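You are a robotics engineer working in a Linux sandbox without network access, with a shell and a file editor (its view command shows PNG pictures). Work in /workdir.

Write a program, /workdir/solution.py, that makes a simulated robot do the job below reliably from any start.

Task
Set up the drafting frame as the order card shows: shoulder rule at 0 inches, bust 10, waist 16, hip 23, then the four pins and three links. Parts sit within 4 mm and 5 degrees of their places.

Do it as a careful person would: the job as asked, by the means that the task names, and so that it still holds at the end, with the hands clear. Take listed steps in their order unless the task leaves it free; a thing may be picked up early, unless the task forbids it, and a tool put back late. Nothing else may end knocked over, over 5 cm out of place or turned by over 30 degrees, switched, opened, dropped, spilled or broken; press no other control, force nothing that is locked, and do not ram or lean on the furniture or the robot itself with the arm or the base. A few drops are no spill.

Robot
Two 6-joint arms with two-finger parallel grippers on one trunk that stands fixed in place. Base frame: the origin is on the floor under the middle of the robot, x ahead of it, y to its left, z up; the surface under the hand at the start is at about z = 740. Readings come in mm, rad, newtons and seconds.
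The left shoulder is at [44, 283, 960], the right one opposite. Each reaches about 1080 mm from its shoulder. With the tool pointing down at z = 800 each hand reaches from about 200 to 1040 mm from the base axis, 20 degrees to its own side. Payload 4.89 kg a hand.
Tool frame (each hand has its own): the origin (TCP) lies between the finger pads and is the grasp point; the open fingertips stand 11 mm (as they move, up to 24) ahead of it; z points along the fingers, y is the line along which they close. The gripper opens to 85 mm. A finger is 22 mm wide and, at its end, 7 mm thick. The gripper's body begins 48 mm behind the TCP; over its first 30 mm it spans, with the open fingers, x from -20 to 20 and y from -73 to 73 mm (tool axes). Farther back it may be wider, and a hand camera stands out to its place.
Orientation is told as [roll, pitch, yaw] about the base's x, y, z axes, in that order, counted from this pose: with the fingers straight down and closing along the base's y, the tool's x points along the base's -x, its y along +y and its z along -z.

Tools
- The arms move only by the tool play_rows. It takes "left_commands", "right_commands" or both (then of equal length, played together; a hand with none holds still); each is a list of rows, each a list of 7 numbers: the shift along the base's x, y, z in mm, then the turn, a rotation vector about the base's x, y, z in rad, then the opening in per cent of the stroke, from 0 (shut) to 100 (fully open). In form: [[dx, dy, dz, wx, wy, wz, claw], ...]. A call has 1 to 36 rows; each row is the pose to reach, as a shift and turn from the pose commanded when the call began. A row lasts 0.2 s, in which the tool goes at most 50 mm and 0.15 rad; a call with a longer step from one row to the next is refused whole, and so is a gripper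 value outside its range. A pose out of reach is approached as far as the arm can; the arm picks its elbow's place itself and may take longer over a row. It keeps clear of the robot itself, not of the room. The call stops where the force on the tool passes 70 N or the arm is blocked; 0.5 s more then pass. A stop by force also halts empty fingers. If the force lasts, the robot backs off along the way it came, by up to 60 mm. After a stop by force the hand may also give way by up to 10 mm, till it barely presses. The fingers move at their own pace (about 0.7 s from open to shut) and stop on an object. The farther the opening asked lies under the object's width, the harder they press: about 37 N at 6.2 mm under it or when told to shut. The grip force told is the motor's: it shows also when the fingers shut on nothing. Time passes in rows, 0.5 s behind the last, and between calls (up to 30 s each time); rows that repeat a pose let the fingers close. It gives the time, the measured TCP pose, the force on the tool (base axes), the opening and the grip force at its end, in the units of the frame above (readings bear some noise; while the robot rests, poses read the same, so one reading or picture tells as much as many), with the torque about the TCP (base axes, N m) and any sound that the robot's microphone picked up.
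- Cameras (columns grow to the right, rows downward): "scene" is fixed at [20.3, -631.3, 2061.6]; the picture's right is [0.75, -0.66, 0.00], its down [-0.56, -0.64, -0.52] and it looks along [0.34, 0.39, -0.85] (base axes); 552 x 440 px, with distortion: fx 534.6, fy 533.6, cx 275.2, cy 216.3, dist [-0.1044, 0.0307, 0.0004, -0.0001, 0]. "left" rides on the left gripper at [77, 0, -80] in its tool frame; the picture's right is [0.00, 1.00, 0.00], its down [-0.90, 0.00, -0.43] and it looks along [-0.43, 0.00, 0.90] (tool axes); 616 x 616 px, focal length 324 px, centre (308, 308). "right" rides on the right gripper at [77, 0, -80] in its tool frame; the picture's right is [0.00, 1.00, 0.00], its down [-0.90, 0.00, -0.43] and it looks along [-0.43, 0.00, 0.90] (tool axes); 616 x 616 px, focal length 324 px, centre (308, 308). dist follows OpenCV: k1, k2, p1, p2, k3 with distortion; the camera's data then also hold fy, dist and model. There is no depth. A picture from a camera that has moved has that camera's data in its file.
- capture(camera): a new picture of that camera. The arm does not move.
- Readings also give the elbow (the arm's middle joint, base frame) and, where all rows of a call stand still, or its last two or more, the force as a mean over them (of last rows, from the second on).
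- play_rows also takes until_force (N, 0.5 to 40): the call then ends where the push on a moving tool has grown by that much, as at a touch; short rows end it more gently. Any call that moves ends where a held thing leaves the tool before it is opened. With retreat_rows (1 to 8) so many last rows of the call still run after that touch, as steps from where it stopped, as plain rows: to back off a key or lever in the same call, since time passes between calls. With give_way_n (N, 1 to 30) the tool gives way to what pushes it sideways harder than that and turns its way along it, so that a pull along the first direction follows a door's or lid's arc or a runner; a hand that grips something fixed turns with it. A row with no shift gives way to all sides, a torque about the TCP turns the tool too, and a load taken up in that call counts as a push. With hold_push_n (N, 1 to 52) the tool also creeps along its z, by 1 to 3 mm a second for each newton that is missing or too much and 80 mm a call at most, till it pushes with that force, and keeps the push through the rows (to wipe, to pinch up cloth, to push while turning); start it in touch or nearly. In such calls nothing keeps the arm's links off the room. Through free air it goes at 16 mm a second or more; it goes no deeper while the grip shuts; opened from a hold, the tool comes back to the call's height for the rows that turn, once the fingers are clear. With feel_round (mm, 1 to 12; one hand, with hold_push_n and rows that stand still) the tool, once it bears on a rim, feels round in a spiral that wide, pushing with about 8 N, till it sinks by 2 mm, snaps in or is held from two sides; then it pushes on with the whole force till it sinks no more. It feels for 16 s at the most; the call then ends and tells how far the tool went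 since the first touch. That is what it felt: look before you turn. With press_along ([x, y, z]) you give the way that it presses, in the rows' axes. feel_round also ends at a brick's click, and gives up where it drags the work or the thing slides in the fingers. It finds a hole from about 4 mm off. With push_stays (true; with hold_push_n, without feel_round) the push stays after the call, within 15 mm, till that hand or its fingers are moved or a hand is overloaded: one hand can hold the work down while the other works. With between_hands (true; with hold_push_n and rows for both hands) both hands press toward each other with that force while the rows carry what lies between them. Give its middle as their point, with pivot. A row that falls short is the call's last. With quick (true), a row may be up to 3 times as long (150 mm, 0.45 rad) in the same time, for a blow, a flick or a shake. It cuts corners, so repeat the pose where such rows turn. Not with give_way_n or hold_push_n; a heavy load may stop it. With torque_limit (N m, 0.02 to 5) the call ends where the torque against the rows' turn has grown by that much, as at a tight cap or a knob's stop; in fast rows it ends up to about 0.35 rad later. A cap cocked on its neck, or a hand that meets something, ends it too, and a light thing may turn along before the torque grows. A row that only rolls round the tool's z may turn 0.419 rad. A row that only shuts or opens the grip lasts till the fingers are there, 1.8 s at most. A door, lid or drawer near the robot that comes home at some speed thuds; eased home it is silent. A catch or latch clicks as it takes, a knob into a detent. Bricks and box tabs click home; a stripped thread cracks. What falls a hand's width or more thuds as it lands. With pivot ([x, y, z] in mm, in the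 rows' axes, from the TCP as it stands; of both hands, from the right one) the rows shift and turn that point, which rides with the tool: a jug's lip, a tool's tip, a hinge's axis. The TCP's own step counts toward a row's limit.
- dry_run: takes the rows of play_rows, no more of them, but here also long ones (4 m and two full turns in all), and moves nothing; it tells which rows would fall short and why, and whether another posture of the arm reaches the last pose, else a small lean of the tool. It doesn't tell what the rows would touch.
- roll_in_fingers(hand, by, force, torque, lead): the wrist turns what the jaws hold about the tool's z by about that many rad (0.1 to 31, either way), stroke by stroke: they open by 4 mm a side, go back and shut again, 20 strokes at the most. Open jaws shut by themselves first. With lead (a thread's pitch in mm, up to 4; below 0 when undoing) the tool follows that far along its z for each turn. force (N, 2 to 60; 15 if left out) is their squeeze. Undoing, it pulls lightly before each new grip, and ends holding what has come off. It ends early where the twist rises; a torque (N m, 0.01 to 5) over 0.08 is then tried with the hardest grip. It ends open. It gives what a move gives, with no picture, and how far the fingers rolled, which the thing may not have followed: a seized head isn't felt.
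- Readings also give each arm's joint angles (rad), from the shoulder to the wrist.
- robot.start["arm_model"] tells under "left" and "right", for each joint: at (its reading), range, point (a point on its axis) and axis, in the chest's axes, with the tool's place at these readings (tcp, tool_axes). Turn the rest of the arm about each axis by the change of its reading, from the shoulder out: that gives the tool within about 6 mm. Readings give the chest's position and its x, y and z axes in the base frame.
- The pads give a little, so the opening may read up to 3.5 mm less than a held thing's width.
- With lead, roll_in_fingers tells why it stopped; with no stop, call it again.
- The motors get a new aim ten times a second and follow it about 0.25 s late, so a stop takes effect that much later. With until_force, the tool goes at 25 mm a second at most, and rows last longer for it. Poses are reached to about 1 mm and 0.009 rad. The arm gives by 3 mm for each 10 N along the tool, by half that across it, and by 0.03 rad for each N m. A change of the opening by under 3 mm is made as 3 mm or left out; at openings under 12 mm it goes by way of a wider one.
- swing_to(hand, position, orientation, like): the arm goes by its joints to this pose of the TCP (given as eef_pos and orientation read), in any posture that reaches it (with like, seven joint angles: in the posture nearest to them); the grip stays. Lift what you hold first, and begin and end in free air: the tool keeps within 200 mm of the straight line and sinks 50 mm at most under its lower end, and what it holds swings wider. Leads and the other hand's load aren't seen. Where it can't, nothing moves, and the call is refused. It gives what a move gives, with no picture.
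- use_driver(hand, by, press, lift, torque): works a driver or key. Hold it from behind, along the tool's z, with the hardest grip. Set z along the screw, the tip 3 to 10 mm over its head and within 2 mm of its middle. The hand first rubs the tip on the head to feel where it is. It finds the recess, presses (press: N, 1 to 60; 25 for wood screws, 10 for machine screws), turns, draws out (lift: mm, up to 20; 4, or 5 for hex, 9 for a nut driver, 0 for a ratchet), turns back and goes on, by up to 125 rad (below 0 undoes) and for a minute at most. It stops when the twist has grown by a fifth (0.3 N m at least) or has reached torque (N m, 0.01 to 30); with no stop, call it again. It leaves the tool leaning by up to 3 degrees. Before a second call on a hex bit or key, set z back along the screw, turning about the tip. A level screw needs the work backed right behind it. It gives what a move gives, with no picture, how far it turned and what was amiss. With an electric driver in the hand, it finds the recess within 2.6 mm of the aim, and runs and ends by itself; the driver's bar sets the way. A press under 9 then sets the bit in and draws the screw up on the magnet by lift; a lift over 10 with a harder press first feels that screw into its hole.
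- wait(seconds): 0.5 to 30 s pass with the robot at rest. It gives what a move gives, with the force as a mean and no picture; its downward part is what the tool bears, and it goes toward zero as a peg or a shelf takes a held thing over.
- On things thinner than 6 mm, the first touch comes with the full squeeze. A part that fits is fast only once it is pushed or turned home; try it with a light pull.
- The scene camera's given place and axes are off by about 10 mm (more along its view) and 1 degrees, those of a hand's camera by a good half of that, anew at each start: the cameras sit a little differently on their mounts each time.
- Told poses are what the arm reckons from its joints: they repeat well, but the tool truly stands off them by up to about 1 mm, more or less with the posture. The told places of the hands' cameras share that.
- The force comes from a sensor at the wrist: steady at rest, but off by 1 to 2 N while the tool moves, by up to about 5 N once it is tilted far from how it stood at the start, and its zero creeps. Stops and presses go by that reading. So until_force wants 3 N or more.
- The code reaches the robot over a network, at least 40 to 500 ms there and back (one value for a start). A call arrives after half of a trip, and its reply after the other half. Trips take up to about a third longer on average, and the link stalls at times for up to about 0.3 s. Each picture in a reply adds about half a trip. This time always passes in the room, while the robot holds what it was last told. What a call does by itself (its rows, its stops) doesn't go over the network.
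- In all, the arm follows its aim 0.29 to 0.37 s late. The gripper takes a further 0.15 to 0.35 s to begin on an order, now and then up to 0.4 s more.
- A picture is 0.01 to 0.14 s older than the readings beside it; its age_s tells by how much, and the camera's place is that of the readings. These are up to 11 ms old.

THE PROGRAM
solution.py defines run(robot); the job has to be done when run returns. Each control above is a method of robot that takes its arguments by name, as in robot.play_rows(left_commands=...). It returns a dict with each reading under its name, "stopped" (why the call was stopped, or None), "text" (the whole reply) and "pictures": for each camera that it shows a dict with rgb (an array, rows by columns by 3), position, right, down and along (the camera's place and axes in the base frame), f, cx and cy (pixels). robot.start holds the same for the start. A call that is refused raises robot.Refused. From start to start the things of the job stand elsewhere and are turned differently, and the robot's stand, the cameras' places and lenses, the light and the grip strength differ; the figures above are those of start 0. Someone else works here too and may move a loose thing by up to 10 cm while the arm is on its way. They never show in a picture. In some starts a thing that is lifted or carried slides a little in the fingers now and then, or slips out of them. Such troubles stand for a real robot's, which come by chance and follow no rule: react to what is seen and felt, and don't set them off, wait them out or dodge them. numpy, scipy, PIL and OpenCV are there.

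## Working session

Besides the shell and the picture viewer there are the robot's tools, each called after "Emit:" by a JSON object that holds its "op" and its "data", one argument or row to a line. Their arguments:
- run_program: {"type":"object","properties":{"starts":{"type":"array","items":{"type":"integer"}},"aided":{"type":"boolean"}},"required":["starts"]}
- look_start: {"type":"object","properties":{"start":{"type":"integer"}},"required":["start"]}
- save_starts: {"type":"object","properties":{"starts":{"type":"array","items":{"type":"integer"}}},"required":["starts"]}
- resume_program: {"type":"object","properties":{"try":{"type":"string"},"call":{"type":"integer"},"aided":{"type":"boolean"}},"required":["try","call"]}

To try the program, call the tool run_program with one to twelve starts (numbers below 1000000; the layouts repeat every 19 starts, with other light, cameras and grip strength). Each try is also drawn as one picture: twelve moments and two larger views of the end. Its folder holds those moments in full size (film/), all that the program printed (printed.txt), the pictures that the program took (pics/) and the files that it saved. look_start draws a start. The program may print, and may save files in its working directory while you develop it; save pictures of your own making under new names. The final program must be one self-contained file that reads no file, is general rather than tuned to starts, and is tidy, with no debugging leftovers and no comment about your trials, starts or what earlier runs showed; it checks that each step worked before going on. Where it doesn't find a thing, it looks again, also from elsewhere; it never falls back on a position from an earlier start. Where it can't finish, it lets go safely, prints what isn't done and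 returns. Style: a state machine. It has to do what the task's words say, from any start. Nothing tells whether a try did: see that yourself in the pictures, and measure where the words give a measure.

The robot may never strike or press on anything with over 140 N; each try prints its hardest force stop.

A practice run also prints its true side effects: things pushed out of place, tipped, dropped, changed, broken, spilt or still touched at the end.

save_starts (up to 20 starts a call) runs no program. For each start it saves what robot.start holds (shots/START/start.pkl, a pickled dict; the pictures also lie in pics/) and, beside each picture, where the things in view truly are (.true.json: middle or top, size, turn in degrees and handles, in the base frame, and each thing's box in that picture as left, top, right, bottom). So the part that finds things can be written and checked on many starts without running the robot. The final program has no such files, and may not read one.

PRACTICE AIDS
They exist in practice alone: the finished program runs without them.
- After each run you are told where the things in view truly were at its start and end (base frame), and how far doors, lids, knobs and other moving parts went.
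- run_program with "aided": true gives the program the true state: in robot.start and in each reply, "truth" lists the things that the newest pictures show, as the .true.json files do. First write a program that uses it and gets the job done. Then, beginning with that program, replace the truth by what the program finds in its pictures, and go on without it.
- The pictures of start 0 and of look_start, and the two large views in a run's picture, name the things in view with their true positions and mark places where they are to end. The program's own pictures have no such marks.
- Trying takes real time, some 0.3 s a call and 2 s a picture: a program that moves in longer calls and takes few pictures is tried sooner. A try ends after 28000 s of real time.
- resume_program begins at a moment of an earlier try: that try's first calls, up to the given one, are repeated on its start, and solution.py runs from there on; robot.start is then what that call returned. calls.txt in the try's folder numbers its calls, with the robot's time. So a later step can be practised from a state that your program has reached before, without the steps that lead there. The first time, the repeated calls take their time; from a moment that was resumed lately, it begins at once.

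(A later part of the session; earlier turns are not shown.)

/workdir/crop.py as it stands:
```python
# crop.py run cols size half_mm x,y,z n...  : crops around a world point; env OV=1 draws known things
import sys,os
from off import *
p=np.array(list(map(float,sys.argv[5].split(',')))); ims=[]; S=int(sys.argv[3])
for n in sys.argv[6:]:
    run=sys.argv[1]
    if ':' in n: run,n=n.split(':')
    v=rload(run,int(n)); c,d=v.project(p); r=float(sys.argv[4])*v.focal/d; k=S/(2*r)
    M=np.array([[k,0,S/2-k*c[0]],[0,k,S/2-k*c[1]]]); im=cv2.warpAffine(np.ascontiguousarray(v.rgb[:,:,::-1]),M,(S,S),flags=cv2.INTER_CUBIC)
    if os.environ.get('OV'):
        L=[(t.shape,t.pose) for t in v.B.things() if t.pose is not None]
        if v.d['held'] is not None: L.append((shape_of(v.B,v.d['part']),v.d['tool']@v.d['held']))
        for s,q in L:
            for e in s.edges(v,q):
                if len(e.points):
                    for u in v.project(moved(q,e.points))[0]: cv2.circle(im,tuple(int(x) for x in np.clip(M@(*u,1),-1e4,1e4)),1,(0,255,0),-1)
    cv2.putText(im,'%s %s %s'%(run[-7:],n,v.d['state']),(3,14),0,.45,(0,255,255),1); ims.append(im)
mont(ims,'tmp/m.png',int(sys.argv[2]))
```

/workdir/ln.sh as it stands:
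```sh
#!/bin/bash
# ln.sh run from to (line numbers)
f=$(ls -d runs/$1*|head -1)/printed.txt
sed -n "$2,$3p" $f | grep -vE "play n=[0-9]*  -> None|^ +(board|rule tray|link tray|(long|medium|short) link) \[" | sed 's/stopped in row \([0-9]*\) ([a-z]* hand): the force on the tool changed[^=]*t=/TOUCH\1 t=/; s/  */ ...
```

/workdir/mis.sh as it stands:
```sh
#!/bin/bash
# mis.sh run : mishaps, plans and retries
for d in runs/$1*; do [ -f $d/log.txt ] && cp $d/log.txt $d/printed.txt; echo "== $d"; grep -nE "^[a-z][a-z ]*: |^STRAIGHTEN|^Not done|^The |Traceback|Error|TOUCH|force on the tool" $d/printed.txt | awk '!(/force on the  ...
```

```bash
cd /workdir && cat src/a_geometry.py src/c_arm.py
```

```text
"""Set up the drafting frame: four rules on their studs, four pins, three links.

Lengths are in mm and angles in rad.  A pose is a 4 x 4 matrix in the base frame.
The board's own x runs along the rules, away from the robot; its y runs to the left.
"""
import copy
import functools
import itertools
from collections import namedtuple
from enum import Enum, auto

import cv2
import numpy as np
from scipy.optimize import least_squares, linprog
from scipy.spatial.transform import Rotation

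INCH = 25.4
DEGREE = np.pi / 180

# The order card: each rule's inch mark on the board and the hole that takes its pin,
# then the links with the rules that they join and the layer in which they lie.
RULE_INCHES = {"shoulder": 0, "bust": 10, "waist": 16, "hip": 23}
RULE_HOLES = {"shoulder": 7, "bust": 9, "waist": 7, "hip": 10}
LINK_ORDER = (("long", "shoulder", "bust", 0), ("medium", "waist", "hip", 0),
              ("short", "bust", "waist", 1))

NOMINAL_TABLE = 740.0
TABLE_FRONT = -225.0
BOARD_SIZE = (355.0, 665.0, 14.0)
CLOTH_X, CLOTH_Y = (-95.4, 174.5), (-325.5, 314.6)
SCALE_X, SCALE_Y = (-175.5, -157.4), (-304.8, 304.8)
STUD_X, STUD_HEIGHT = (-146.4, -108.3), 15.0
RULE_SIZE = (327.0, 32.0, 10.0)
RULE_STUD_HOLES = (-153.8, -115.7)
RULE_PIN_HOLES = {n: -103.0 + n * INCH for n in range(5, 11)}
HOLE_RADIUS = 3.2
LINK_WIDTH, LINK_HEIGHT, LINK_OVERHANG = 20.0, 9.0, 14.0
PIN_SHORT, PIN_COLLAR, PIN_LONG, PIN_RADIUS, PIN_SHAFT = 14.5, 5.5, 28.5, 8.0, 6.0
RULE_TRAY_SIZE, LINK_TRAY_SIZE = (350.0, 230.0, 12.0), (310.0, 190.0, 16.0)
CARD_FOOT, CARD_LEAN, CARD_HALF_WIDTH = (195.0, 0.0, -14.0), 25 * DEGREE, 270.0
LINK_TRAY_HOLES = [(x, -68.0) for x in (-120.0, -60.0, 0.0, 60.0)]
PIN_PLACES = {name: RULE_PIN_HOLES[hole] for name, hole in RULE_HOLES.items()}


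# ------------------------------------------------------------------ poses

def shift(x=0.0, y=0.0, z=0.0):
    pose = np.eye(4)
    pose[:3, 3] = x, y, z
    return pose


def twist(step):
    """The pose made of a shift and a rotation vector."""
    pose = shift(*step[:3])
    pose[:3, :3] = cv2.Rodrigues(np.array(step[3:], float))[0]
    return pose


def spin(axis, angle):
    return twist([0, 0, 0] + [angle * (axis == name) for name in "xyz"])


def inverse(pose):
    back = np.eye(4)
    back[:3, :3] = pose[:3, :3].T
    back[:3, 3] = -pose[:3, 3] @ pose[:3, :3]
    return back


def moved(pose, points):
    return np.asarray(points, float) @ pose[:3, :3].T + pose[:3, 3]


def place_of(pose):
    return pose[:3, 3].copy()


def placed_at(pose, point):
    """The same orientation at another place."""
    pose = pose.copy()
    pose[:3, 3] = point
    return pose


def raised(pose, height):
    return shift(z=height) @ pose


def turn_between(first, second):
    return Rotation.from_matrix(second[:3, :3] @ first[:3, :3].T).as_rotvec()


def blend(first, second, share):
    turn = twist([0, 0, 0, *(share * turn_between(first, second))])
    return placed_at(turn @ first, (1 - share) * place_of(first) + share * place_of(second))


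def heading(pose):
    return np.arctan2(pose[1, 0], pose[0, 0])


def levelled(pose):
    return shift(*place_of(pose)) @ spin("z", heading(pose))


def wrapped(angle):
    return (angle + np.pi) % (2 * np.pi) - np.pi


def unit(vectors):
    return vectors / np.maximum(np.linalg.norm(vectors, axis=-1, keepdims=True), 1e-9)


def distance(first, second):
    return float(np.linalg.norm(place_of(first) - place_of(second)))


def ramp(value, zero, one):
    return np.clip((value - zero) / (one - zero), 0, 1)


def station_y(inches):
    return (11.5 - inches) * INCH


Box = namedtuple("Box", "pose half")
CORNERS = np.array(list(itertools.product((-1, 1), repeat=3)))


def depth_outside(boxes, points, wider=0.0):
    """How far each point lies outside the nearest box (below 0 inside one)."""
    least = np.full(len(points), 1e3)
    for box in boxes:
        local = (points - box.pose[:3, 3]) @ box.pose[:3, :3]
        grown = box.half + wider * (np.abs(box.pose[2, :3]) < 0.7)
        least = np.minimum(least, (np.abs(local) - grown).max(axis=1))
    return least


def hidden_by(boxes, eye, points):
    """Which points cannot be seen from the eye because a box is in between."""
    ends = points - 1.5 * unit(points - eye)
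    hidden = np.zeros(len(points), bool)
    for box in boxes:
        back = inverse(box.pose)
        start = moved(back, eye)
        way = moved(back, ends) - start
        way[np.abs(way) < 1e-9] = 1e-9
        low, high = (-box.half - start) / way, (box.half - start) / way
        enter, leave = np.minimum(low, high).max(axis=1), np.maximum(low, high).min(axis=1)
        hidden |= (enter < leave) & (enter < 1) & (leave > 0)
    return hidden


# ------------------------------------------------------------------ the hand

DOWN = np.diag([-1.0, 1.0, -1.0, 1.0])
CAMERA_MOUNT = shift(76.8, 0, -80.5) @ spin("y", -25.5 * DEGREE) @ spin("z", np.pi / 2)
FULL_GAP = 85.0
PAD_HALF = 11.0


def pointing_down(yaw=0.0, lean=0.0):
    """A tool orientation; with a lean above 0 the fingers point away from the camera."""
    return spin("z", yaw) @ spin("y", -lean) @ DOWN


def fingertip(gap):
    """How far the fingertips stand ahead of the TCP."""
    return float(np.interp(gap, (0, 16, 32, 51, 68, 85), (23.7, 24.0, 23.3, 21.0, 17.0, 10.8)))


def frustum(front, back):
    """The corners of a solid between two rectangles, each (x from, x to, y from, y to, z)."""
    return np.array([[[(x, y, face[4]) for y in face[2:4]] for x in face[:2]]
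                     for face in (front, back)], float)


def hand_solids(gap):
    """The hand as convex solids in the tool frame, each with the room that it should keep."""
    tip, pad = fingertip(gap), gap / 2
    elbow_y, elbow_z = np.interp(gap, (0, 32, 85), (61, 67, 68)), np.interp(gap, (0, 32, 85), (-62, -72, -90))
    finger = [
        (frustum((-11, 11, pad, pad + 7, tip), (-11, 11, pad, pad + 7, tip - 38)), 0.8),
        (frustum((-11, 11, pad + 7, pad + 12, tip - 6), (-11, 11, pad + 7, pad + 14, tip - 40)), 1.0),
        (frustum((-15, 15, pad + 1, pad + 20, tip - 36), (-16, 16, pad + 1, pad + 33, tip - 46)), 3.0),
        (frustum((-19, 19, pad + 1, pad + 33, tip - 46), (-19, 19, 5, elbow_y, elbow_z)), 4.0),
    ]
    body = [
        (frustum((-19, 19, -22, 22, -46), (-19, 19, -42, 42, -85)), 4.0),
        (frustum((-38, 38, -16, 16, -100), (-42, 42, -18, 18, -290)), 5.0),
        (frustum((-16, 16, -38, 38, -100), (-18, 18, -42, 42, -290)), 5.0),
        (frustum((-55, -30, -20, 20, -80), (-55, -30, -20, 20, -120)), 5.0),
        (frustum((62, 92, -18, 18, -82), (62, 100, -18, 18, -114)), 6.0),
    ]
    return finger + [(corners * (1, -1, 1), room) for corners, room in finger] + body


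def surface_points(corners, spacing):
    """Points all over the faces of an eight-cornered solid."""
    points, on_face = corners, np.zeros((1, 1, 1), bool)
    for axis in range(3):
        first, last = np.take(points, [0], axis), np.take(points, [1], axis)
        count = int(np.linalg.norm(last - first, axis=-1).max() / spacing) + 2
        share = np.linspace(0, 1, count).reshape([-1 if k == axis else 1 for k in range(4)])
        points = first + share * (last - first)
        on_face = on_face | (share[..., 0] % 1 == 0)
    return points[on_face]


@functools.lru_cache(maxsize=None)
def hand_points(gap):
    """Points on the hand in the tool frame, and the room that each should keep."""
    groups = [(surface_points(corners, 6.0 if room < 2 else 13.0), room)
              for corners, room in hand_solids(gap)]
    return (np.vstack([points for points, _ in groups]),
            np.concatenate([np.full(len(points), room) for points, room in groups]))


# ------------------------------------------------------------------ the arms

class Arm:
    """One arm: its reach, its moves and its camera."""

    def __init__(self, robot, side):
        self.robot, self.side = robot, side
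        self.sign = 1 if side == "left" else -1
        self.reading = robot.start
        self.opening = FULL_GAP
        self.correction = np.eye(4)
        self.board = None
        self.offset = np.zeros(3)
        self.aim = self.told_pose()
        model = robot.start["arm_model"][side]
        points = np.array(model["point"]) + robot.start["chest position"]
        across = np.array(model["axis"][1])

        def span(first, second):
            way = points[second] - points[first]
            return np.linalg.norm(way - across * (way @ across))

        self.base = points[0]
        self.sideways = (points[5] - points[0]) @ across
        self.upper_arm, self.forearm = span(1, 3), span(3, 4)
        self.wrist = abs((points[6] - points[5]) @ model["axis"][5])
        self.tool_length = 100 + np.linalg.norm(np.array(model["tcp"]) - model["point"][6])

    # What the arm reads

    def told_pose(self):
        pose = shift(*self.reading[self.side + "_eef_pos"])
        pose[:3, :3] = Rotation.from_euler("xyz", self.reading[self.side + "_orientation"]).as_matrix()
        return pose @ DOWN

    def pose(self):
        """The tool's pose in the frame in which this arm's pictures are measured."""
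        return shift(*self.offset) @ self.told_pose()

    def commanded(self):
        return shift(*self.offset) @ self.aim

    def gap(self):
        return self.reading[self.side + "_finger_gap"]

    def look(self):
        """Take a picture.  The told places of tool and camera are averaged against their noise."""
        view = View(self.robot.capture(camera=self.side)["pictures"][self.side], self.gap())
        self.offset = (place_of(view.tool) - place_of(self.told_pose())) / 2
        view.told[:3, 3] -= self.offset
        view.remount(self.correction)
        return view

    # What the arm can reach

    def posture(self, pose):
        """The reach to spare (mm), the last joint's angle, the wrist's height and its skew."""
        along = pose[:3, 2]
        wrist = place_of(pose) - self.tool_length * along
        out = wrist - self.base
        azimuth = (np.arctan2(out[1], out[0])
                   - np.arcsin(np.clip(self.sideways / np.hypot(*out[:2]), -1, 1)))
        across = np.array([-np.sin(azimuth), np.cos(azimuth), 0])
        link = unit(np.cross(along, across))
        out = out - self.wrist * link - self.sideways * across
        roll = np.arctan2(np.cross(link, -pose[:3, 0]) @ -along, link @ -pose[:3, 0])
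        spare = min(self.upper_arm + self.forearm - np.linalg.norm(out), np.cross(out, across)[2] - 160)
        return spare, roll, self.base[2] + out[2], abs(along @ across)

    def spare_reach(self, pose):
        """The least margin at a pose (about mm): to the reach, the wrist's stops, the table and the other arm."""
        spare, roll, height, skew = self.posture(pose)
        x, y, _ = moved(pose, (0, 0, -self.tool_length))
        return min(spare, 300 * (2.92 - abs(roll)), 600 * (0.94 - skew),
                   height - NOMINAL_TABLE - 119, 0.75 * x + self.sign * y - 24)

    def yaw_and_tilt(self, pose):
        """An orientation as a tilt (rotation vector) after a yaw within the last joint's range."""
        axis = np.cross([0, 0, -1], pose[:3, 2])
        tilt = unit(axis) * np.arccos(np.clip(-pose[2, 2], -1, 1))
        yaw = heading(twist([0, 0, 0, *-tilt]) @ pose @ DOWN)
        out = place_of(pose) - self.base
        near = np.arctan2(out[1], out[0]) + self.posture(pose)[1]
        return near + wrapped(yaw - near), tilt

    # Moving

    def play(self, poses, **options):
        """Go through poses, one a row.  Returns why the arm stopped early, or None."""
        poses = [shift(*-self.offset) @ pose for pose in poses]
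        while poses:
            rows, turned = [], 0.0
            for before, pose in zip([self.aim] + poses, poses[:36]):
                turned += np.linalg.norm(turn_between(before, pose))
                if turned < 2.9:
                    rows.append([*(place_of(pose) - place_of(self.aim)), *turn_between(self.aim, pose),
                                 100 * self.opening / FULL_GAP])
            self.reading = self.robot.play_rows(**{self.side + "_commands": np.array(rows).tolist()}, **options)
            way, poses = [self.aim] + poses[:len(rows)], poses[len(rows):]
            here = self.told_pose()
            self.aim = way[-1]
            if self.reading["stopped"] or distance(self.aim, here) > 8:
                stages = [blend(a, b, share) for a, b in zip(way, way[1:]) for share in np.linspace(0, 1, 11)]
                self.aim = min(stages, key=lambda stage: distance(stage, here)
                               + 100 * np.linalg.norm(turn_between(stage, here)))
                if distance(self.aim, here) > 2:
                    self.aim = placed_at(self.aim, place_of(here))
                return self.reading["stopped"] or "fell short"
        return None

    def follow(self, way, speed=45.0, turn_speed=0.13, **options):
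        """Go along a list of poses at a speed (mm and rad a row), easing in and out."""
        way = [self.commanded()] + list(way)
        rows = np.cumsum([0] + [max(distance(a, b) / speed, np.linalg.norm(turn_between(a, b)) / turn_speed, 1e-6)
                                for a, b in zip(way, way[1:])])
        count = int(np.ceil(rows[-1])) + (rows[-1] > 2)
        pace = np.ones(count)
        if rows[-1] > 2:
            pace[[0, -1]] = 0.5
        stops = np.interp(pace.cumsum() / pace.sum() * rows[-1], rows, np.arange(len(way)))
        index = np.minimum(stops.astype(int), len(way) - 2)
        return self.play([blend(way[i], way[i + 1], stop - i) for i, stop in zip(index, stops)], **options)

    def go(self, pose, speed=45.0, **options):
        return self.follow([pose], speed, **options)

    def feel(self, pose, force):
        """Go slowly toward a pose until the push grows by a force.  True if it touched."""
        return bool(self.go(pose, speed=4.0, until_force=force))

    def trim(self):
        """In free air: take part of the difference between aim and reading as lasting."""
        self.aim = blend(self.aim, self.told_pose(), 0.35)

    def settle(self, pose, points, tolerance):
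        """Bring points of the tool frame to their level places at a pose, in spite of joint friction.

        Returns why the arm stopped early, or None.
        """
        stopped = self.go(pose, speed=10.0)
        for attempt in range(4):
            error = np.linalg.norm((moved(self.pose(), points) - moved(pose, points))[:, :2], axis=1).max()
            if stopped or error < tolerance * (1 + 0.2 * attempt):
                break
            self.trim()
            loosened = raised(pose, 4) @ twist([1, 1, 0, *(0.012 * (-1) ** attempt * np.ones(3))])
            stopped = self.play([loosened, loosened, pose])
        return stopped

    def set_gap(self, gap):
        if abs(gap - self.opening) > 0.5:
            self.opening = gap
            self.play([self.commanded()] * 2)

    def view_pose(self, target, range_, yaw=0.0, lean=-10 * DEGREE, roll=0.0, above=15 * DEGREE):
        """A reachable pose that shows a target at a range, so far above the picture's middle."""
        out = unit((np.asarray(target) - self.base) * (1, 1, 0))
        for nearer, stretch in itertools.product((1.0, 0.8), np.arange(0, 46, 7.5) * DEGREE):
            tool = (twist([0, 0, 0, *(stretch * np.cross(out, [0, 0, 1]))])
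                    @ pointing_down(yaw, lean) @ spin("x", roll))
            sight = moved(CAMERA_MOUNT, nearer * range_ * np.array([0, -np.sin(above), np.cos(above)]))
            tool = placed_at(tool, target - moved(tool, sight))
            if self.spare_reach(tool) > 15:
                return tool
        return None
```

```bash
cd /workdir && N=22 W=140 ./mis.sh 017_start11[05]
```

```text
== runs/017_start110
94:drop: bust rule at y 568
97:bust rule: DROPPED
289:shoulder pin: the fingers did not close on it
382:Traceback (most recent call last):
393:TypeError: list indices must be integers or slices, not float
== runs/017_start115
85:STRAIGHTEN t=103
107:drop: bust rule at y 245
110:bust rule: DROPPED
353:drop: waist pin at y -264
356:waist pin: DROPPED
453:hip pin: it is no longer where it was
479:drop: hip pin at y -592
482:hip pin: DROPPED
547:hip pin: it is no longer where it was
667:Traceback (most recent call last):
678:TypeError: list indices must be integers or slices, not float
```

```bash
cd /workdir && W=220 ./ln.sh 017_start110 255 395
```

```text
 [view 54 right]
 [view 55 right]
 update 5.2s
 update 0.5s
 pin [584.4 -509.9 754.4] r[0 0 -0] [0 0 1] T [585, -510, 761] turn -56.0 tilt 0
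 pin [699.8 -470.5 761.5] r[0 0 -0] [0 0 1] T [700, -471, 768] turn 90.0 tilt 0
 pin [531.3 -447.4 755 ] r[0 0 -0] [0 0 1] T [585, -510, 761] turn -56.0 tilt 0
 pin [759.6 -471.2 770.7] r[0 0 -0] [0 0 1] T [760, -471, 768] turn 90.0 tilt 0
PLAN shoulder pin t=242
 plan 2.5s pin cost 7.5 right grip [-4 0 19.8] r[180 0 180] gap 32 pick [531.3 -447.4 755 ] r[0 0 -0] place [748.7 95.7 770.1] r[0 0 28.9] entry 9.0
 plan 2.3s pin cost 7.6 right grip [4 0 19.8] r[180 0 180] gap 32 pick [584.4 -509.9 754.4] r[0 0 -90] place [748.7 95.7 770.1] r[0 0 28.9] entry 9.0
 plan 1.9s pin cost 6.8 right grip [0 0 19.8] r[180 0 180] gap 32 pick [699.8 -470.5 761.5] r[0 0 -15] place [748.7 95.7 770.1] r[0 0 28.9] entry 9.0
 plan 1.9s pin cost 6.8 right grip [0 0 19.8] r[180 0 180] gap 32 pick [759.6 -471.2 770.7] r[0 0 -15] place [746.3 -56.9 770.1] r[0 0 13.8] entry 9.0
APPROACH shoulder pin t=242
 [view 56 right]
 refit pin [755.3 -469.9 770.2] r[0 -0.1 0 ] collar:45/0.33 inner:33/1.00 shaft:9/0.89 tip:6/1.00 T [760, -471, 768] turn 90.0 tilt 0
PLAN shoulder pin t=258
 plan 3.0s pin cost 7.5 right grip [-4 0 19.8] r[180 0 180] gap 32 pick [531.3 -447.4 755 ] r[0 0 -0] place [748.7 95.7 770.1] r[0 0 28.9] entry 9.0
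 plan 2.7s pin cost 7.6 right grip [4 0 19.8] r[180 0 180] gap 32 pick [584.4 -509.9 754.4] r[0 0 -90] place [748.7 95.7 770.1] r[0 0 28.9] entry 9.0
 plan 2.2s pin cost 6.8 right grip [0 0 19.8] r[180 0 180] gap 32 pick [699.8 -470.5 761.5] r[0 0 -15] place [748.7 95.7 770.1] r[0 0 28.9] entry 9.0
 plan 2.4s pin cost 6.8 right grip [0 0 19.8] r[180 0 180] gap 32 pick [755.3 -469.9 770.2] r[0 -0.1 -15 ] place [746.3 -56.9 770.1] r[0 0 13.8] entry 9.0
APPROACH shoulder pin t=258
 [view 57 right]
 refit pin [755.4 -469.9 769.7] r[0 -0.1 0 ] collar:44/0.48 inner:33/1.00 shaft:9/0.89 tip:6/0.83 T [760, -471, 768] turn 90.0 tilt 0
GRASP shoulder pin t=269
 play n=11 {'until_force': 6} -> None t=274 tcp [755.1 -469.9 789.9] err [-0.3 0 0.4] [0 3 3] F [-0.2 0.3 0.3] gap 31.8
shoulder pin: the fingers did not close on it
RECOVER shoulder pin t=275
FIND shoulder pin t=279
 [view 58 right]
 [view 59 right]
 update 0.7s
 pin [584.4 -509.9 754.4] r[0 0 -0] [0 0 1] T [700, -471, 768] turn 90.0 tilt 0
 pin [699.8 -470.5 761.5] r[0 0 -0] [0 0 1] T [700, -471, 768] turn 90.0 tilt 0
 pin [531.3 -447.4 755 ] r[0 0 -0] [0 0 1] T [700, -471, 768] turn 90.0 tilt 0
 update 0.6s
 pin [531.3 -447.4 755 ] r[0 0 -0] [0 0 1] T [700, -471, 768] turn 90.0 tilt 0
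 pin [759.9 -470.9 761.6] r[0 0 0.1] [0 0 1] T [760, -471, 768] turn 90.0 tilt 0
 pin [700.1 -470.7 761.3] r[0 0 0.1] [0 0 1] T [700, -471, 768] turn 90.0 tilt 0
 pin [584.5 -509.9 755 ] r[0 0 0] [0 0 1] T [700, -471, 768] turn 90.0 tilt 0
PLAN shoulder pin t=282
INSPECT shoulder pin t=282
 [view 60 right]
 [view 61 right]
 [view 62 right]
 [view 63 right]
 refit waist rule [722.1 -56 759.6] r[0 0.1 -1.2] far end:28/1.00 hole:196/0.98 side:274/0.95 T [722, -56, 759] turn -91.0 tilt 0
 skew waist 0.8
 refit waist rule [722 -56.1 759.6] r[0 0 -1.2] far end:28/1.00 hole:196/0.97 side:274/0.95 T [722, -56, 759] turn -91.0 tilt 0
 refit waist rule [722.1 -56 759.7] r[0.3 0.2 -1.2] far end:28/1.00 hole:196/0.98 side:274/0.96 T [722, -56, 759] turn -91.0 tilt 0
 refit waist rule [722.1 -56 759.8] r[0.3 0.3 -1.2] far end:28/1.00 hole:196/0.97 side:274/0.96 T [722, -56, 759] turn -91.0 tilt 0
 misfit [0.37 0.11] [-0.3 0.1 0 ] r[0 0 -0.1]
 refit hip rule [719.2 -233.2 759.4] r[0 0.1 -1 ] far end:28/1.00 hole:196/1.00 side:165/0.97 T [719, -233, 759] turn -91.0 tilt 0
 skew hip 0.2
 refit hip rule [719.2 -233.1 759.5] r[0 0.1 -1 ] far end:28/1.00 hole:196/1.00 side:165/0.97 T [719, -233, 759] turn -91.0 tilt 0
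 refit hip rule [719.2 -233.2 759.4] r[-0.3 0.2 -1.1] far end:28/1.00 hole:196/1.00 side:165/0.95 T [719, -233, 759] turn -91.0 tilt 0
 refit hip rule [719.3 -233.2 759.5] r[-0.2 0.2 -1.1] far end:28/1.00 hole:196/1.00 side:165/0.95 T [719, -233, 759] turn -91.0 tilt 0
 misfit [0.62 0.08] [-0.4 0.3 -0.1] r[0 0.1 -0.1]
 [view 64 left]
 [view 65 left]
 refit shoulder rule [728.8 351.3 758.7] r[0 0.1 -1.1] far end:28/1.00 hole:182/1.00 side:156/1.00 T [728, 351, 759] turn -91.0 tilt 0
 skew shoulder 0.1
 refit shoulder rule [728.7 351.3 758.7] r[0 0 -1.1] far end:28/1.00 hole:182/1.00 side:156/1.00 T [728, 351, 759] turn -91.0 tilt 0
 refit shoulder rule [728.8 351.3 758.8] r[0.1 0.2 -1 ] far end:28/1.00 hole:182/1.00 side:156/1.00 T [728, 351, 759] turn -91.0 tilt 0
 refit shoulder rule [728.8 351.2 759 ] r[0 0.2 -1 ] far end:28/1.00 hole:182/1.00 side:156/1.00 T [728, 351, 759] turn -91.0 tilt 0
 misfit [0.71 0.05] [-0.2 0.2 0 ] r[0 0 -0.2]
 refit bust rule [724.3 97.1 758.5] r[0 0.1 -1.2] far end:22/0.95 hole:182/0.99 side:156/0.96 T [724, 96, 759] turn -91.0 tilt 0
 skew bust 0.7
 refit bust rule [724.3 97.2 758.7] r[0 0 -1.2] far end:22/0.95 hole:182/0.99 side:156/0.96 T [724, 96, 759] turn -91.0 tilt 0
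 refit bust rule [724.4 97.2 758.7] r[-0.2 0.2 -1.3] far end:22/0.95 hole:182/1.00 side:155/0.95 T [724, 96, 759] turn -91.0 tilt 0
 refit bust rule [724.4 97.3 758.9] r[0 0.3 -1.3] far end:22/0.95 hole:182/0.97 side:155/0.85 T [724, 96, 759] turn -91.0 tilt 0
 misfit [0.85 0.05] [-0.5 0.4 0 ] r[0 0 -0.1]
CHOOSE t=307
PLAN shoulder pin t=307
 plan 3.0s pin cost 7.7 right grip [-4 0 19.8] r[180 0 180] gap 32 pick [530.9 -446.9 754.1] r[0 0 -0] place [748.8 96.3 769.2] r[0 0 28.9] entry 9.0
 plan 2.6s pin cost 7.9 right grip [4 0 19.8] r[180 0 180] gap 32 pick [584.1 -509.5 754 ] r[0 0 -90] place [748.8 96.3 769.2] r[0 0 28.9] entry 9.0
 plan 2.2s pin cost 7.7 right grip [4 0 19.8] r[180 0 180] gap 32 pick [759.5 -470.6 760.7] r[0 0 -15] place [746.3 -56.2 769.2] r[0 0 13.9] entry 9.0
 plan 2.6s pin cost 9.1 right grip [0 0 23.3] r[180 0 180] gap 32 pick [699.7 -470.4 760.4] r[0 0 -15] place [748.8 96.3 769.2] r[0 0 28.9] entry 9.0
APPROACH shoulder pin t=301
 [view 66 right]
 refit pin [759.9 -471 761.4] r[0 0 0.1] collar:45/0.98 inner:33/1.00 shaft:9/1.00 tip:6/1.00 T [760, -471, 768] turn 90.0 tilt 0
GRASP shoulder pin t=326
 play n=11 {'until_force': 6} -> None t=330 tcp [763.8 -472.2 781 ] err [0.1 -0.2 -0.2] [-1 3 1] F [-0.4 0.3 0.7] gap 31.5
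 [view 67 right]
 held [0.1 0 0.4] r[0.2 -0.1 0 ] | world [759.5 -471.3 788.1] r[0 0 -14.9] | collar:17/0.94 inner:37/0.92 shaft:22/1.00 tip:12/1.00 1/0.97 T [760, -471, 795] turn 90.0 tilt 0
CARRY shoulder pin t=334
ALIGN shoulder pin t=338
 [view 68 right]
 held [0.1 0 0.4] r[0.1 -0.1 0 ] | world [746.2 -56.5 789.5] r[0.4 -0.1 13.9] | collar:17/1.00 inner:37/0.92 shaft:22/0.95 tip:12/0.83 1/0.93 T [746, -56, 796] turn 119.0 tilt 0
 site [-0.3 0 0.1] r[0 0 0] hole:14/1.00 side:55/0.95
 misfit [0.27 4.36] [0.2 0 4.4] r[0.4 -0.1 0 ]
LOWER shoulder pin t=338
 play n=10 {'until_force': 6} -> None t=341 tcp [749.9 -55.7 789.1] err [-0.2 -0.1 2 ] [5 -1 -0] F [-1.1 -0.8 3.5] gap 16.1
 [view 69 right]
 held [0 0 -0] r[0.1 0 0 ] | world [746 -56.6 769.4] r[0.2 0 13.9] | collar:17/0.29 inner:37/0.97 shaft:22/1.00 tip:12/1.00 1/0.82 T [746, -57, 776] turn 119.0 tilt 0
 misfit [0.07 -0.8 ] [0 0 -0.8] r[0.2 0 0 ]
RELEASE shoulder pin t=341
VERIFY shoulder pin t=345
 [view 70 right]
 site [-0.3 0 0 ] r[0 0 0] far end:1/1.00 hole:48/0.98 side:94/0.91
 refit pin [745.9 -56.8 770.1] r[0 0 13.9] collar:45/0.98 inner:32/1.00 shaft:9/1.00 tip:6/1.00 T [746, -57, 776] turn 118.0 tilt 0
 refit pin [746.2 -56.7 769.5] r[0.1 -0.2 13.9] collar:45/0.98 inner:32/1.00 shaft:8/1.00 tip:6/1.00 T [746, -57, 776] turn 118.0 tilt 0
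 refit pin [746.2 -56.7 779.5] r[0.1 -0.3 13.9] collar:47/0.57 inner:33/0.64 shaft:11/0.00 tip:7/0.00 T [746, -57, 776] turn 118.0 tilt 0
 misfit [0.16 -0.01] [-0.1 -0.1 0 ] r[0 0 -0]
PLAN shoulder pin t=345
 plan 0.0s pin cost 0.4 left grip [0 0 19.8] r[180 0 180] gap 32 pick [746.3 -56.6 770.1] r[0 0 -31.1] place [803.4 349.6 770.1] r[0 0 -0.9] entry 9.0
 plan 2.4s pin cost 7.7 right grip [-4 0 19.8] r[180 0 180] gap 32 pick [531.3 -447.4 755 ] r[0 0 -0] place [748.7 96 770.1] r[0 0 29] entry 9.0
 plan 2.2s pin cost 7.9 right grip [4 0 19.8] r[180 0 180] gap 32 pick [584.5 -509.9 755 ] r[0 0 -90] place [748.7 96 770.1] r[0 0 29] entry 9.0
 plan 2.0s pin cost 9.1 right grip [0 0 23.3] r[180 0 180] gap 32 pick [700.1 -470.7 761.3] r[0 0 -14.9] place [748.7 96 770.1] r[0 0 29] entry 9.0
Traceback (most recent call last):
 File "solution.py", line 2456, in run
 try: job.run()
 ~~~~~~~^^
 File "solution.py", line 1819, in run
 state = getattr(self, state.name.lower())()
 File "solution.py", line 2448, in g
 return f(self)
 File "solution.py", line 2112, in plan
 default=(None, parts[-1 - step.mishaps % len(parts)]))
 ~~~~~^^^^^^^^^^^^^^^^^^^^^^^^^^^^^^^^
TypeError: list indices must be integers or slices, not float

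real 424.52019214630127 cpu 78.176791949
```

```bash
cd /workdir && W=220 ./ln.sh 017_start115 425 670 | grep -v "^ *misfit\|^ *site\|^ *held"
```

```text
CARRY waist pin t=395
ALIGN waist pin t=399
 [view 78 right]
LOWER waist pin t=399
 play n=10 {'until_force': 6} -> None t=402 tcp [759.3 -50.2 788.9] err [0 0 1.1] [-2 -2 3] F [-0.9 -0.9 2.5] gap 15.6
 [view 79 right]
RELEASE waist pin t=402
VERIFY waist pin t=406
 [view 80 right]
 refit pin [755.3 -51.6 770.3] r[0 0 15.8] collar:47/0.83 inner:34/0.85 shaft:8/1.00 tip:6/1.00 T [756, -52, 776] turn 25.0 tilt 0
 refit pin [755.4 -51.6 770.1] r[-0.2 -0.5 15.8] collar:47/0.83 inner:33/0.88 shaft:10/1.00 tip:5/1.00 T [756, -52, 776] turn 25.0 tilt 0
 refit pin [755.2 -51.6 779.9] r[0.2 0.7 15.8] collar:50/0.58 inner:35/0.57 shaft:11/0.00 tip:7/0.00 T [756, -52, 776] turn 25.0 tilt 0
 refit waist rule [680.4 -52.3 759.7] r[0 0.1 0.7] far end:8/1.00 hole:68/1.00 side:124/0.94 T [681, -53, 759] turn -89.0 tilt 0
 skew waist 0.5
CHOOSE t=406
PLAN hip pin t=406
 plan 6.3s pin cost 11.0 right grip [19.3 0 13.5] r[180 -60 180] gap 32 pick [622.8 -531.6 747.9] r[180 -90 -80.9] place [648.7 -454.4 761.6] r[0 0 -14.3] entry 9.0
APPROACH hip pin t=406
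 [view 81 right]
 refit pin [622.8 -531.6 747.9] r[-178.9 90 100.2] collar:46/0.00 inner:33/0.00 shaft:11/0.00 tip:7/0.00 T [559, -537, 748] turn -85.0 tilt 90
hip pin: it is no longer where it was
RECOVER hip pin t=417
FIND hip pin t=420
 [view 82 right]
 [view 83 right]
 update 0.4s
 update 1.0s
 pin [567.6 -536.3 748 ] r[-168.8 -89.6 173.7] [-1 -0.09 -0.01] T [560, -537, 748] turn -85.0 tilt 90
PLAN hip pin t=426
 plan 7.7s pin cost 11.5 right grip [-20.5 0 27.5] r[-180 -70 -0] gap 16 pick [567.6 -536.3 748 ] r[-180 89.6 4.9] place [648.7 -454.4 761.6] r[0 0 135.7] entry 9.0
APPROACH hip pin t=426
 [view 84 right]
 refit pin [568.1 -536.5 747.7] r[-167.9 -89.6 172.7] collar:39/0.87 inner:33/0.67 shaft:13/1.00 tip:7/0.29 T [560, -537, 748] turn -85.0 tilt 90
GRASP hip pin t=437
 play n=11 {'until_force': 6} -> None t=442 tcp [540.5 -539 768.3] err [-0.1 -0.1 0.3] [-6 -1 1] F [-0.3 -0.3 0.5] gap 16.3
 [view 85 right]
drop: hip pin at y -592
hip pin: DROPPED
RECOVER hip pin t=448
FIND hip pin t=452
 [view 86 right]
 [view 87 right]
 update 0.3s
 update 1.0s
 pin [582.8 -530.3 748.7] r[-1.5 90 2.4] [1 0.07 0 ] T [589, -530, 748] turn -86.0 tilt 90
PLAN hip pin t=455
INSPECT hip pin t=455
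 [view 88 right]
 [view 89 right]
 [view 90 right]
 [view 91 right]
 refit waist rule [680.7 -52.4 759.7] r[0 0.1 0.7] far end:28/1.00 hole:154/0.86 side:257/0.95 T [681, -53, 759] turn -89.0 tilt 0
 skew waist 0.5
 refit waist rule [680.7 -52.3 759.2] r[0 0 0.8] far end:28/1.00 hole:154/0.88 side:258/0.95 T [681, -53, 759] turn -89.0 tilt 0
 refit waist rule [680.8 -52.4 760.2] r[-0.2 0.5 0.7] far end:28/1.00 hole:154/0.81 side:257/0.94 T [681, -53, 759] turn -89.0 tilt 0
 refit waist rule [680.8 -52.4 760.3] r[-0.3 0.5 0.7] far end:28/1.00 hole:154/0.82 side:257/0.94 T [681, -53, 759] turn -89.0 tilt 0
 refit hip rule [683 -229.7 760.3] r[0 0 0.8] far end:20/1.00 hole:182/0.76 side:159/0.96 T [683, -230, 759] turn -89.0 tilt 0
 skew hip 0.1
 refit hip rule [683.1 -230.3 759.2] r[0 0 0.9] far end:20/1.00 hole:182/0.79 side:159/0.96 T [683, -230, 759] turn -89.0 tilt 0
 refit hip rule [683.1 -229.5 760.5] r[-0.5 0.2 0.6] far end:20/1.00 hole:182/0.77 side:159/0.96 T [683, -230, 759] turn -89.0 tilt 0
 refit hip rule [683.1 -229.4 760.7] r[-0.1 0.2 0.6] far end:20/1.00 hole:182/0.73 side:159/0.96 T [683, -230, 759] turn -89.0 tilt 0
 refit pin [756 -51.6 769.6] r[0 0 0.8] collar:65/0.86 inner:51/0.92 shaft:9/0.78 tip:3/0.67 T [756, -52, 776] turn 25.0 tilt 0
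 refit pin [756 -51.4 768.6] r[1.1 0.3 0.7] collar:66/0.80 inner:52/0.98 shaft:10/0.90 tip:2/0.00 T [756, -52, 776] turn 25.0 tilt 0
 refit pin [756 -51.4 778.7] r[0.4 0 0.8] collar:68/0.63 inner:51/0.39 shaft:12/0.17 tip:3/0.33 T [756, -52, 776] turn 25.0 tilt 0
 [view 92 left]
 [view 93 left]
 refit shoulder rule [674 353.4 759.6] r[0 0 0.9] far end:28/1.00 hole:154/1.00 side:131/1.00 T [674, 354, 759] turn -89.0 tilt 0
 skew shoulder 0.2
 refit shoulder rule [674 353.4 759.8] r[0 0 0.9] far end:28/1.00 hole:154/1.00 side:131/0.99 T [674, 354, 759] turn -89.0 tilt 0
 refit shoulder rule [674 353.5 759.5] r[-0.2 -0.1 0.9] far end:28/1.00 hole:154/0.99 side:131/1.00 T [674, 354, 759] turn -89.0 tilt 0
 refit shoulder rule [674 353.4 759.6] r[-0.3 0 0.9] far end:28/1.00 hole:154/1.00 side:131/1.00 T [674, 354, 759] turn -89.0 tilt 0
 refit bust rule [678 99.3 760 ] r[0 0 1.1] far end:19/0.95 hole:154/1.00 side:137/0.92 T [678, 100, 759] turn -89.0 tilt 0
 skew bust 0.3
 refit bust rule [678 99.2 759.9] r[0 0 1.1] far end:19/0.95 hole:154/1.00 side:137/0.93 T [678, 100, 759] turn -89.0 tilt 0
 refit bust rule [678 99.3 760 ] r[0 0 1.1] far end:19/0.95 hole:154/1.00 side:137/0.91 T [678, 100, 759] turn -89.0 tilt 0
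 refit bust rule [678 99.4 760.4] r[0.1 0.2 1.1] far end:19/0.95 hole:154/0.97 side:134/0.85 T [678, 100, 759] turn -89.0 tilt 0
 refit pin [748.5 354.2 770.3] r[0 0 1] collar:73/0.88 inner:59/0.80 shaft:19/0.79 tip:3/0.33 T [749, 355, 776] turn -179.0 tilt 0
 refit pin [748.6 354.4 768.8] r[-0.6 -0.1 1 ] collar:43/0.95 inner:59/0.92 shaft:19/0.74 tip:5/0.60 T [749, 355, 776] turn -179.0 tilt 0
 refit pin [748.5 354.5 779.8] r[-0.4 -0.7 1 ] collar:76/0.53 inner:61/0.51 shaft:7/0.29 tip:2/0.50 T [749, 355, 776] turn -179.0 tilt 0
 refit pin [803.4 101.9 770.3] r[0 0 1] collar:60/0.97 inner:55/1.00 shaft:17/0.82 tip:6/0.67 T [803, 102, 776] turn 144.0 tilt 0
 refit pin [803.5 101.8 770 ] r[-0.3 -0.9 1 ] collar:60/0.97 inner:54/1.00 shaft:17/0.82 tip:6/0.50 T [803, 102, 776] turn 144.0 tilt 0
 refit pin [803.4 101.8 780 ] r[-1.5 -1 1 ] collar:65/0.60 inner:56/0.52 shaft:17/0.35 tip:6/0.00 T [803, 102, 776] turn 144.0 tilt 0
CHOOSE t=479
PLAN hip pin t=479
 plan 9.0s pin cost 12.1 right grip [-20.5 0 27.5] r[-180 -70 -0] gap 16 pick [582.8 -531.4 749.5] r[0 90 4] place [648.6 -455.4 762.4] r[0 0 135.7] entry 9.0
APPROACH hip pin t=474
 [view 94 right]
 refit pin [576.3 -531.2 748.8] r[5.8 90 2.1] collar:35/0.00 inner:31/0.10 shaft:12/0.00 tip:7/0.00 T [542, -533, 748] turn -86.0 tilt 90
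hip pin: it is no longer where it was
RECOVER hip pin t=500
FIND hip pin t=503
 [view 95 right]
 [view 96 right]
 update 0.4s
 update 1.9s
 pin [523.8 -534.4 748.1] r[179.5 90 179.8] [1 0 -0] T [529, -534, 748] turn -86.0 tilt 90
PLAN hip pin t=512
 plan 9.0s pin cost 12.5 right grip [19.3 0 13.5] r[180 -60 180] gap 32 pick [523.8 -534.4 748.1] r[180 -90 0.2] place [588.7 -455.1 761.6] r[0 0 -14.3] entry 9.0
APPROACH hip pin t=512
 [view 97 right]
 refit pin [523.4 -535.6 748 ] r[177 90 179.8] collar:47/0.17 inner:34/0.62 shaft:12/0.00 tip:6/0.00 T [510, -535, 748] turn -86.0 tilt 90
hip pin: it is no longer where it was
RECOVER hip pin t=530
FIND hip pin t=533
 [view 98 right]
 [view 99 right]
 update 0.2s
 update 1.8s
 [view 100 right]
 [view 101 right]
 update 0.4s
 update 0.1s
 pin [484.9 -536.5 748 ] r[-176.9 90 -172.2] [1 0.08 0 ] T [491, -537, 748] turn -86.0 tilt 90
PLAN hip pin t=548
 plan 8.6s pin cost 12.6 right grip [-18.8 0 15.7] r[180 50 180] gap 26 pick [484.9 -536.5 748 ] r[-180 90 -175.4] place [783.8 -228.4 769.6] r[0 0 60.9] entry 9.0
APPROACH hip pin t=548
 [view 102 right]
 refit pin [486.4 -536.5 748 ] r[-178.3 90 -174.9] collar:38/0.00 inner:25/0.28 shaft:40/0.33 tip:18/0.33 T [479, -538, 748] turn -86.0 tilt 90
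hip pin: it is no longer where it was
RECOVER hip pin t=559
FIND hip pin t=563
 [view 103 right]
 [view 104 right]
 update 0.3s
 update 1.8s
 pin [466.3 -539 748.1] r[174.8 90 176 ] [1 0.02 0 ] T [471, -538, 748] turn -86.0 tilt 90
PLAN hip pin t=566
 plan 8.7s pin cost 13.0 right grip [20.1 0 13 ] r[180 -60 180] gap 32 pick [466.3 -539 748.1] r[180 -90 1.2] place [588.4 -454.9 761.6] r[0 0 -14.3] entry 9.0
APPROACH hip pin t=566
 [view 105 right]
 refit pin [464.9 -537.4 748.1] r[173.4 90 175.3] collar:46/0.46 inner:33/0.36 shaft:12/0.00 tip:6/0.00 T [462, -538, 748] turn -86.0 tilt 90
hip pin: it is no longer where it was
RECOVER hip pin t=584
FIND hip pin t=588
 [view 106 right]
 [view 107 right]
 update 0.3s
 update 0.9s
 pin [456.1 -538.6 748 ] r[-177.4 90 -173 ] [1 0.08 0 ] T [462, -538, 748] turn -86.0 tilt 90
PLAN hip pin t=596
 plan 8.7s pin cost 13.2 right grip [-20.5 0 27.5] r[-180 -70 -0] gap 16 pick [456.1 -538.6 748 ] r[-180 90 -175.7] place [588.9 -455.9 761.6] r[0 0 165.6] entry 9.0
APPROACH hip pin t=596
 [view 108 right]
 refit pin [453.7 -538.4 747.5] r[-168.4 90 -164.5] collar:39/1.00 inner:33/0.97 shaft:12/1.00 tip:7/0.57 T [462, -538, 748] turn -86.0 tilt 90
GRASP hip pin t=613
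 play n=11 {'until_force': 6} -> None t=617 tcp [480.6 -536.5 767.4] err [-0.5 -0.1 -0.6] [5 -2 1] F [-1.1 -1.6 -0.1] gap 16.3
 [view 109 right]
CARRY hip pin t=621
ALIGN hip pin t=629
 [view 110 right]
 [view 111 right]
LOWER hip pin t=632
 play n=8 {'until_force': 6} -> None t=634 tcp [607.2 -460.4 787.6] err [0 0.3 0.3] [3 3 -2] F [-3.1 -0.9 1.8] gap 6.0
 [view 112 right]
RELEASE hip pin t=634
VERIFY hip pin t=639
 [view 113 right]
 refit pin [588.2 -456 761.7] r[0 0 165.6] collar:47/0.96 inner:32/1.00 shaft:8/1.00 tip:1/1.00 T [589, -456, 768] turn 138.0 tilt 0
 refit pin [587.7 -455.9 760.2] r[0.1 -0.2 165.6] collar:47/0.91 inner:31/1.00 shaft:8/1.00 tip:1/1.00 T [589, -456, 768] turn 138.0 tilt 0
 refit pin [587.5 -455.9 767 ] r[0.4 -7.1 165.6] collar:46/0.65 inner:28/0.86 shaft:2/1.00 T [589, -456, 768] turn 138.0 tilt 0
PLAN hip pin t=639
 plan 0.0s pin cost 0.3 right grip [0 0 19.8] r[180 0 180] gap 32 pick [588.9 -455.9 761.6] r[0 0 -14.4] place [834.6 -227.6 769.6] r[0 0 0.9] entry 9.0
Traceback (most recent call last):
 File "solution.py", line 2456, in run
 try: job.run()
 ~~~~~~~^^
```

```bash
cd /workdir && ./mis.sh 017 >/dev/null; cat > tmp/gstat.py <<'EOF'
import re,glob,sys,numpy as np
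rows=[]
for f in sorted(glob.glob('runs/01[1-9]*/printed.txt')+glob.glob('runs/0[2-9]*/printed.txt')):
    L=open(f).read().split('\n'); plans=[]
    for i,l in enumerate(L):
        if l.startswith('PLAN'): plans=[]
        m=re.match(r'\s+plan \S+ pin cost (\S+) (\w+) grip \[(.*?)\] r\[(.*?)\] gap (\d+) pick \[(.*?)\] r\[(.*?)\]',l)
        if m: plans.append(m)
        if l.startswith('GRASP') and 'pin' in l and plans:
            m=min(plans,key=lambda m:float(m[1]))
            r=[float(x) for x in m[7].split()]
            if abs(r[1])<30 and abs(r[0])<30: continue
            out='?'
            for k in L[i+1:i+60]:
                if re.match(r'[a-z][a-z ]*: ',k): out=k[:70]; break
                if k.startswith('VERIFY'): out='ok'; break
            print(f.split('/')[1], i, 'cost',m[1],'grip',' '.join(m[3].split()),'r',' '.join(m[4].split()),'gap',m[5],'z',m[6].split()[2],'|',out)
EOF
python3 tmp/gstat.py
```

```text
011_start21 344 cost 16.6 grip -18.5 0. 0. r 180. -90. 0. gap 32 z 748.7 | ok
011_start21 370 cost 11.0 grip 20.1 0. 13. r 180. -60. 180. gap 32 z 762. | ok
011_start22 329 cost 11.0 grip 19.3 0. 13.5 r 180. -60. 180. gap 32 z 747.6 | ok
011_start22 406 cost 11.0 grip 19.3 0. 13.5 r 180. -60. 180. gap 32 z 747.5 | ok
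011_start30 443 cost 12.0 grip 19.3 0. 13.5 r 180. -60. 180. gap 32 z 747.3 | ok
011_start31 364 cost 11.0 grip 19.3 0. 13.5 r 180. -60. 180. gap 32 z 747.8 | ok
011_start31 434 cost 10.9 grip 19.3 0. 13.5 r 180. -60. 180. gap 32 z 749. | ok
011_start32 449 cost 11.0 grip 19.3 0. 13.5 r 180. -60. 180. gap 32 z 748.7 | hip pin: the link tray is not where it was
011_start32 486 cost 12.1 grip 20.1 0. 13. r 180. -60. 180. gap 32 z 747.7 | hip pin: stopped in row 7 (right hand): the held thing left the tool; 
011_start32 514 cost 18.1 grip -18.5 0. -7. r 180. -90. 0. gap 24 z 765. | ok
011_start32 540 cost 12.2 grip 20.1 0. 13. r 180. -60. 180. gap 32 z 762.5 | hip pin: stopped in row 22 (left hand): the held thing left the tool; 
011_start32 717 cost 19.4 grip -18.3 0. 20. r 180. -90. 0. gap 16 z 761.3 | hip pin: the fingers did not close on it
011_start32 800 cost 19.7 grip -18.3 0. 20. r -0. 90. 0. gap 16 z 761.2 | hip pin: the fingers did not close on it
011_start32 1046 cost 20.4 grip -18.3 0. 20. r 180. -90. 0. gap 16 z 760.9 | hip pin: the fingers did not close on it
011_start35 365 cost 11.2 grip 19.3 0. 13.5 r 180. -60. 180. gap 32 z 747.6 | ok
011_start36 354 cost 10.9 grip 19.3 0. 13.5 r 180. -60. 180. gap 32 z 748.2 | ok
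011_start41 327 cost 11.0 grip 19.3 0. 13.5 r 180. -60. 180. gap 32 z 748.7 | ok
011_start41 402 cost 11.0 grip 19.3 0. 13.5 r 180. -60. 180. gap 32 z 748.6 | ok
011_start48 321 cost 16.7 grip -18.5 0. 0. r 180. -90. 0. gap 32 z 748.4 | ok
011_start48 347 cost 11.1 grip 20.1 0. 13. r 180. -60. 180. gap 32 z 762.2 | bust pin: stopped in row 12 (right hand): the held thing left the tool
011_start48 381 cost 11.3 grip 20.1 0. 13. r 180. -60. 180. gap 32 z 761.8 | bust pin: stopped in row 5 (left hand): the held thing left the tool; 
011_start48 412 cost 12.3 grip 20.1 0. 13. r 180. -60. 180. gap 32 z 762.1 | ok
011_start48 483 cost 11.9 grip 20.1 0. 13. r 180. -60. 180. gap 32 z 747.3 | ok
011_start48 586 cost 21.5 grip -16.5 5. 7. r -90. 0. -90. gap 53 z 762.8 | ok
011_start48 612 cost 11.1 grip 20.1 0. 13. r 180. -60. 180. gap 32 z 761.3 | ok
011_start50 327 cost 11.0 grip 19.3 0. 13.5 r 180. -60. 180. gap 32 z 749.3 | ok
011_start50 436 cost 10.9 grip 19.3 0. 13.5 r 180. -60. 180. gap 32 z 749.2 | ok
014_start20 512 cost 11.1 grip 19.3 0. 13.5 r 180. -60. 180. gap 32 z 748. | ok
016_start101 488 cost 22.4 grip -27. 0. 0. r 180. -90. 0. gap 26 z 765.6 | waist pin: the fingers did not close on it
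016_start101 513 cost 22.4 grip -23. 0. -8.4 r -0. -70. -180. gap 26 z 765.1 | ok
016_start101 539 cost 10.2 grip 19.3 0. 13.5 r 180. -60. 180. gap 32 z 763.8 | ok
016_start101 614 cost 10.8 grip 19.3 0. 13.5 r 180. -60. 180. gap 32 z 765.4 | ok
016_start103 408 cost 11.1 grip 19.3 0. 13.5 r 180. -60. 180. gap 32 z 748.8 | drop: hip pin at y -561
016_start103 521 cost 19.9 grip -24.5 0. 0. r -0. 90. 0. gap 26 z 755.4 | hip pin: the fingers did not close on it
016_start104 642 cost 21.8 grip -16.5 0. 7. r 90. -0. 90. gap 57 z 745.8 | hip pin: the fingers met something on the way down
016_start104 664 cost 21.9 grip -16.5 0. 7. r -90. 0. -90. gap 57 z 745.7 | ok
016_start104 690 cost 12.2 grip 20.9 0. 12.5 r 180. -60. 180. gap 32 z 759.3 | ok
016_start105 346 cost 12.5 grip -20.5 0. 27.5 r -180. -70. -0. gap 16 z 748.8 | drop: waist pin at y -333
016_start105 377 cost 11.9 grip 20.1 0. 13. r 180. -60. 180. gap 32 z 748.3 | ok
016_start105 454 cost 21.7 grip -16.5 5. 7. r 90. -0. 90. gap 57 z 762. | ok
016_start105 480 cost 11.4 grip -20.5 0. 27.5 r -180. -70. -0. gap 16 z 761.6 | ok
016_start106 584 cost 10.7 grip 19.3 0. 13.5 r 180. -60. 180. gap 32 z 762. | ok
016_start106 652 cost 10.2 grip 19.3 0. 13.5 r 180. -60. 180. gap 32 z 771.8 | ok
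016_start106 717 cost 12.0 grip 19.3 0. 13.5 r 180. -60. 180. gap 32 z 747.9 | ok
016_start107 495 cost 11.0 grip 19.3 0. 13.5 r 180. -60. 180. gap 32 z 748.2 | drop: waist pin at y -550
016_start107 526 cost 11.0 grip 19.3 0. 13.5 r 180. -60. 180. gap 32 z 748.2 | waist pin: the link tray is not where it was
016_start107 599 cost 21.8 grip -16.5 5. 7. r -90. 0. -90. gap 57 z 764.4 | drop: hip pin at y -318
016_start107 649 cost 18.9 grip -18.5 0. -7. r 180. -90. 0. gap 30 z 748.3 | ok
016_start107 675 cost 11.1 grip 20.1 0. 13. r 180. -60. 180. gap 32 z 761.9 | ok
017_start108 498 cost 12.1 grip -20.5 0. 27.5 r -180. -70. -0. gap 16 z 747.3 | drop: waist pin at y -403
017_start108 571 cost 22.4 grip -27. 0. 0. r 180. -90. 0. gap 26 z 764.5 | waist pin: the fingers did not close on it
017_start108 638 cost 23.5 grip -27. 0. 0. r 180. -90. 0. gap 26 z 764.8 | waist pin: the fingers did not close on it
017_start108 767 cost 12.4 grip -20.5 0. 36.5 r -180. -70. -0. gap 16 z 749.4 | waist pin: the fingers did not close on it
017_start108 832 cost 14.4 grip -20.5 0. 36.5 r -180. -70. -0. gap 16 z 748.7 | waist pin: the fingers did not close on it
017_start108 907 cost 23.6 grip -27. 0. 0. r -0. 90. 0. gap 26 z 764.6 | waist pin: the fingers did not close on it
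017_start108 1085 cost 12.4 grip 19.3 0. 13.5 r 180. -60. 180. gap 24 z 764.9 | ok
017_start109 357 cost 11.1 grip 19.3 0. 13.5 r 180. -60. 180. gap 32 z 748.3 | drop: waist pin at y -563
017_start109 430 cost 13.7 grip 20.1 0. 13. r 180. -60. 180. gap 24 z 747.4 | ok
017_start111 562 cost 11.2 grip 19.3 0. 13.5 r 180. -60. 180. gap 32 z 748. | drop: waist pin at y -568
017_start111 640 cost 21.4 grip -24.5 0. 7. r 180. -90. 0. gap 26 z 744.7 | drop: waist pin at y -310
017_start111 714 cost 11.7 grip 20.1 0. 13. r 180. -60. 180. gap 32 z 761. | ok
017_start113 558 cost 11.2 grip 20.1 0. 13. r 180. -60. 180. gap 32 z 762.3 | ok
017_start114 373 cost 11.8 grip 20.1 0. 13. r 180. -60. 180. gap 32 z 748.2 | drop: hip pin at y -536
017_start114 448 cost 10.5 grip 19.3 0. 13.5 r 180. -60. 180. gap 32 z 747.8 | ok
017_start115 471 cost 11.5 grip -20.5 0. 27.5 r -180. -70. -0. gap 16 z 748. | drop: hip pin at y -592
017_start115 632 cost 13.2 grip -20.5 0. 27.5 r -180. -70. -0. gap 16 z 748. | ok
```

```bash
cd /workdir && python3 crop.py 017_start110 2 450 45 760,-471,768 54 55 56 58
```

```text
(no output)
```

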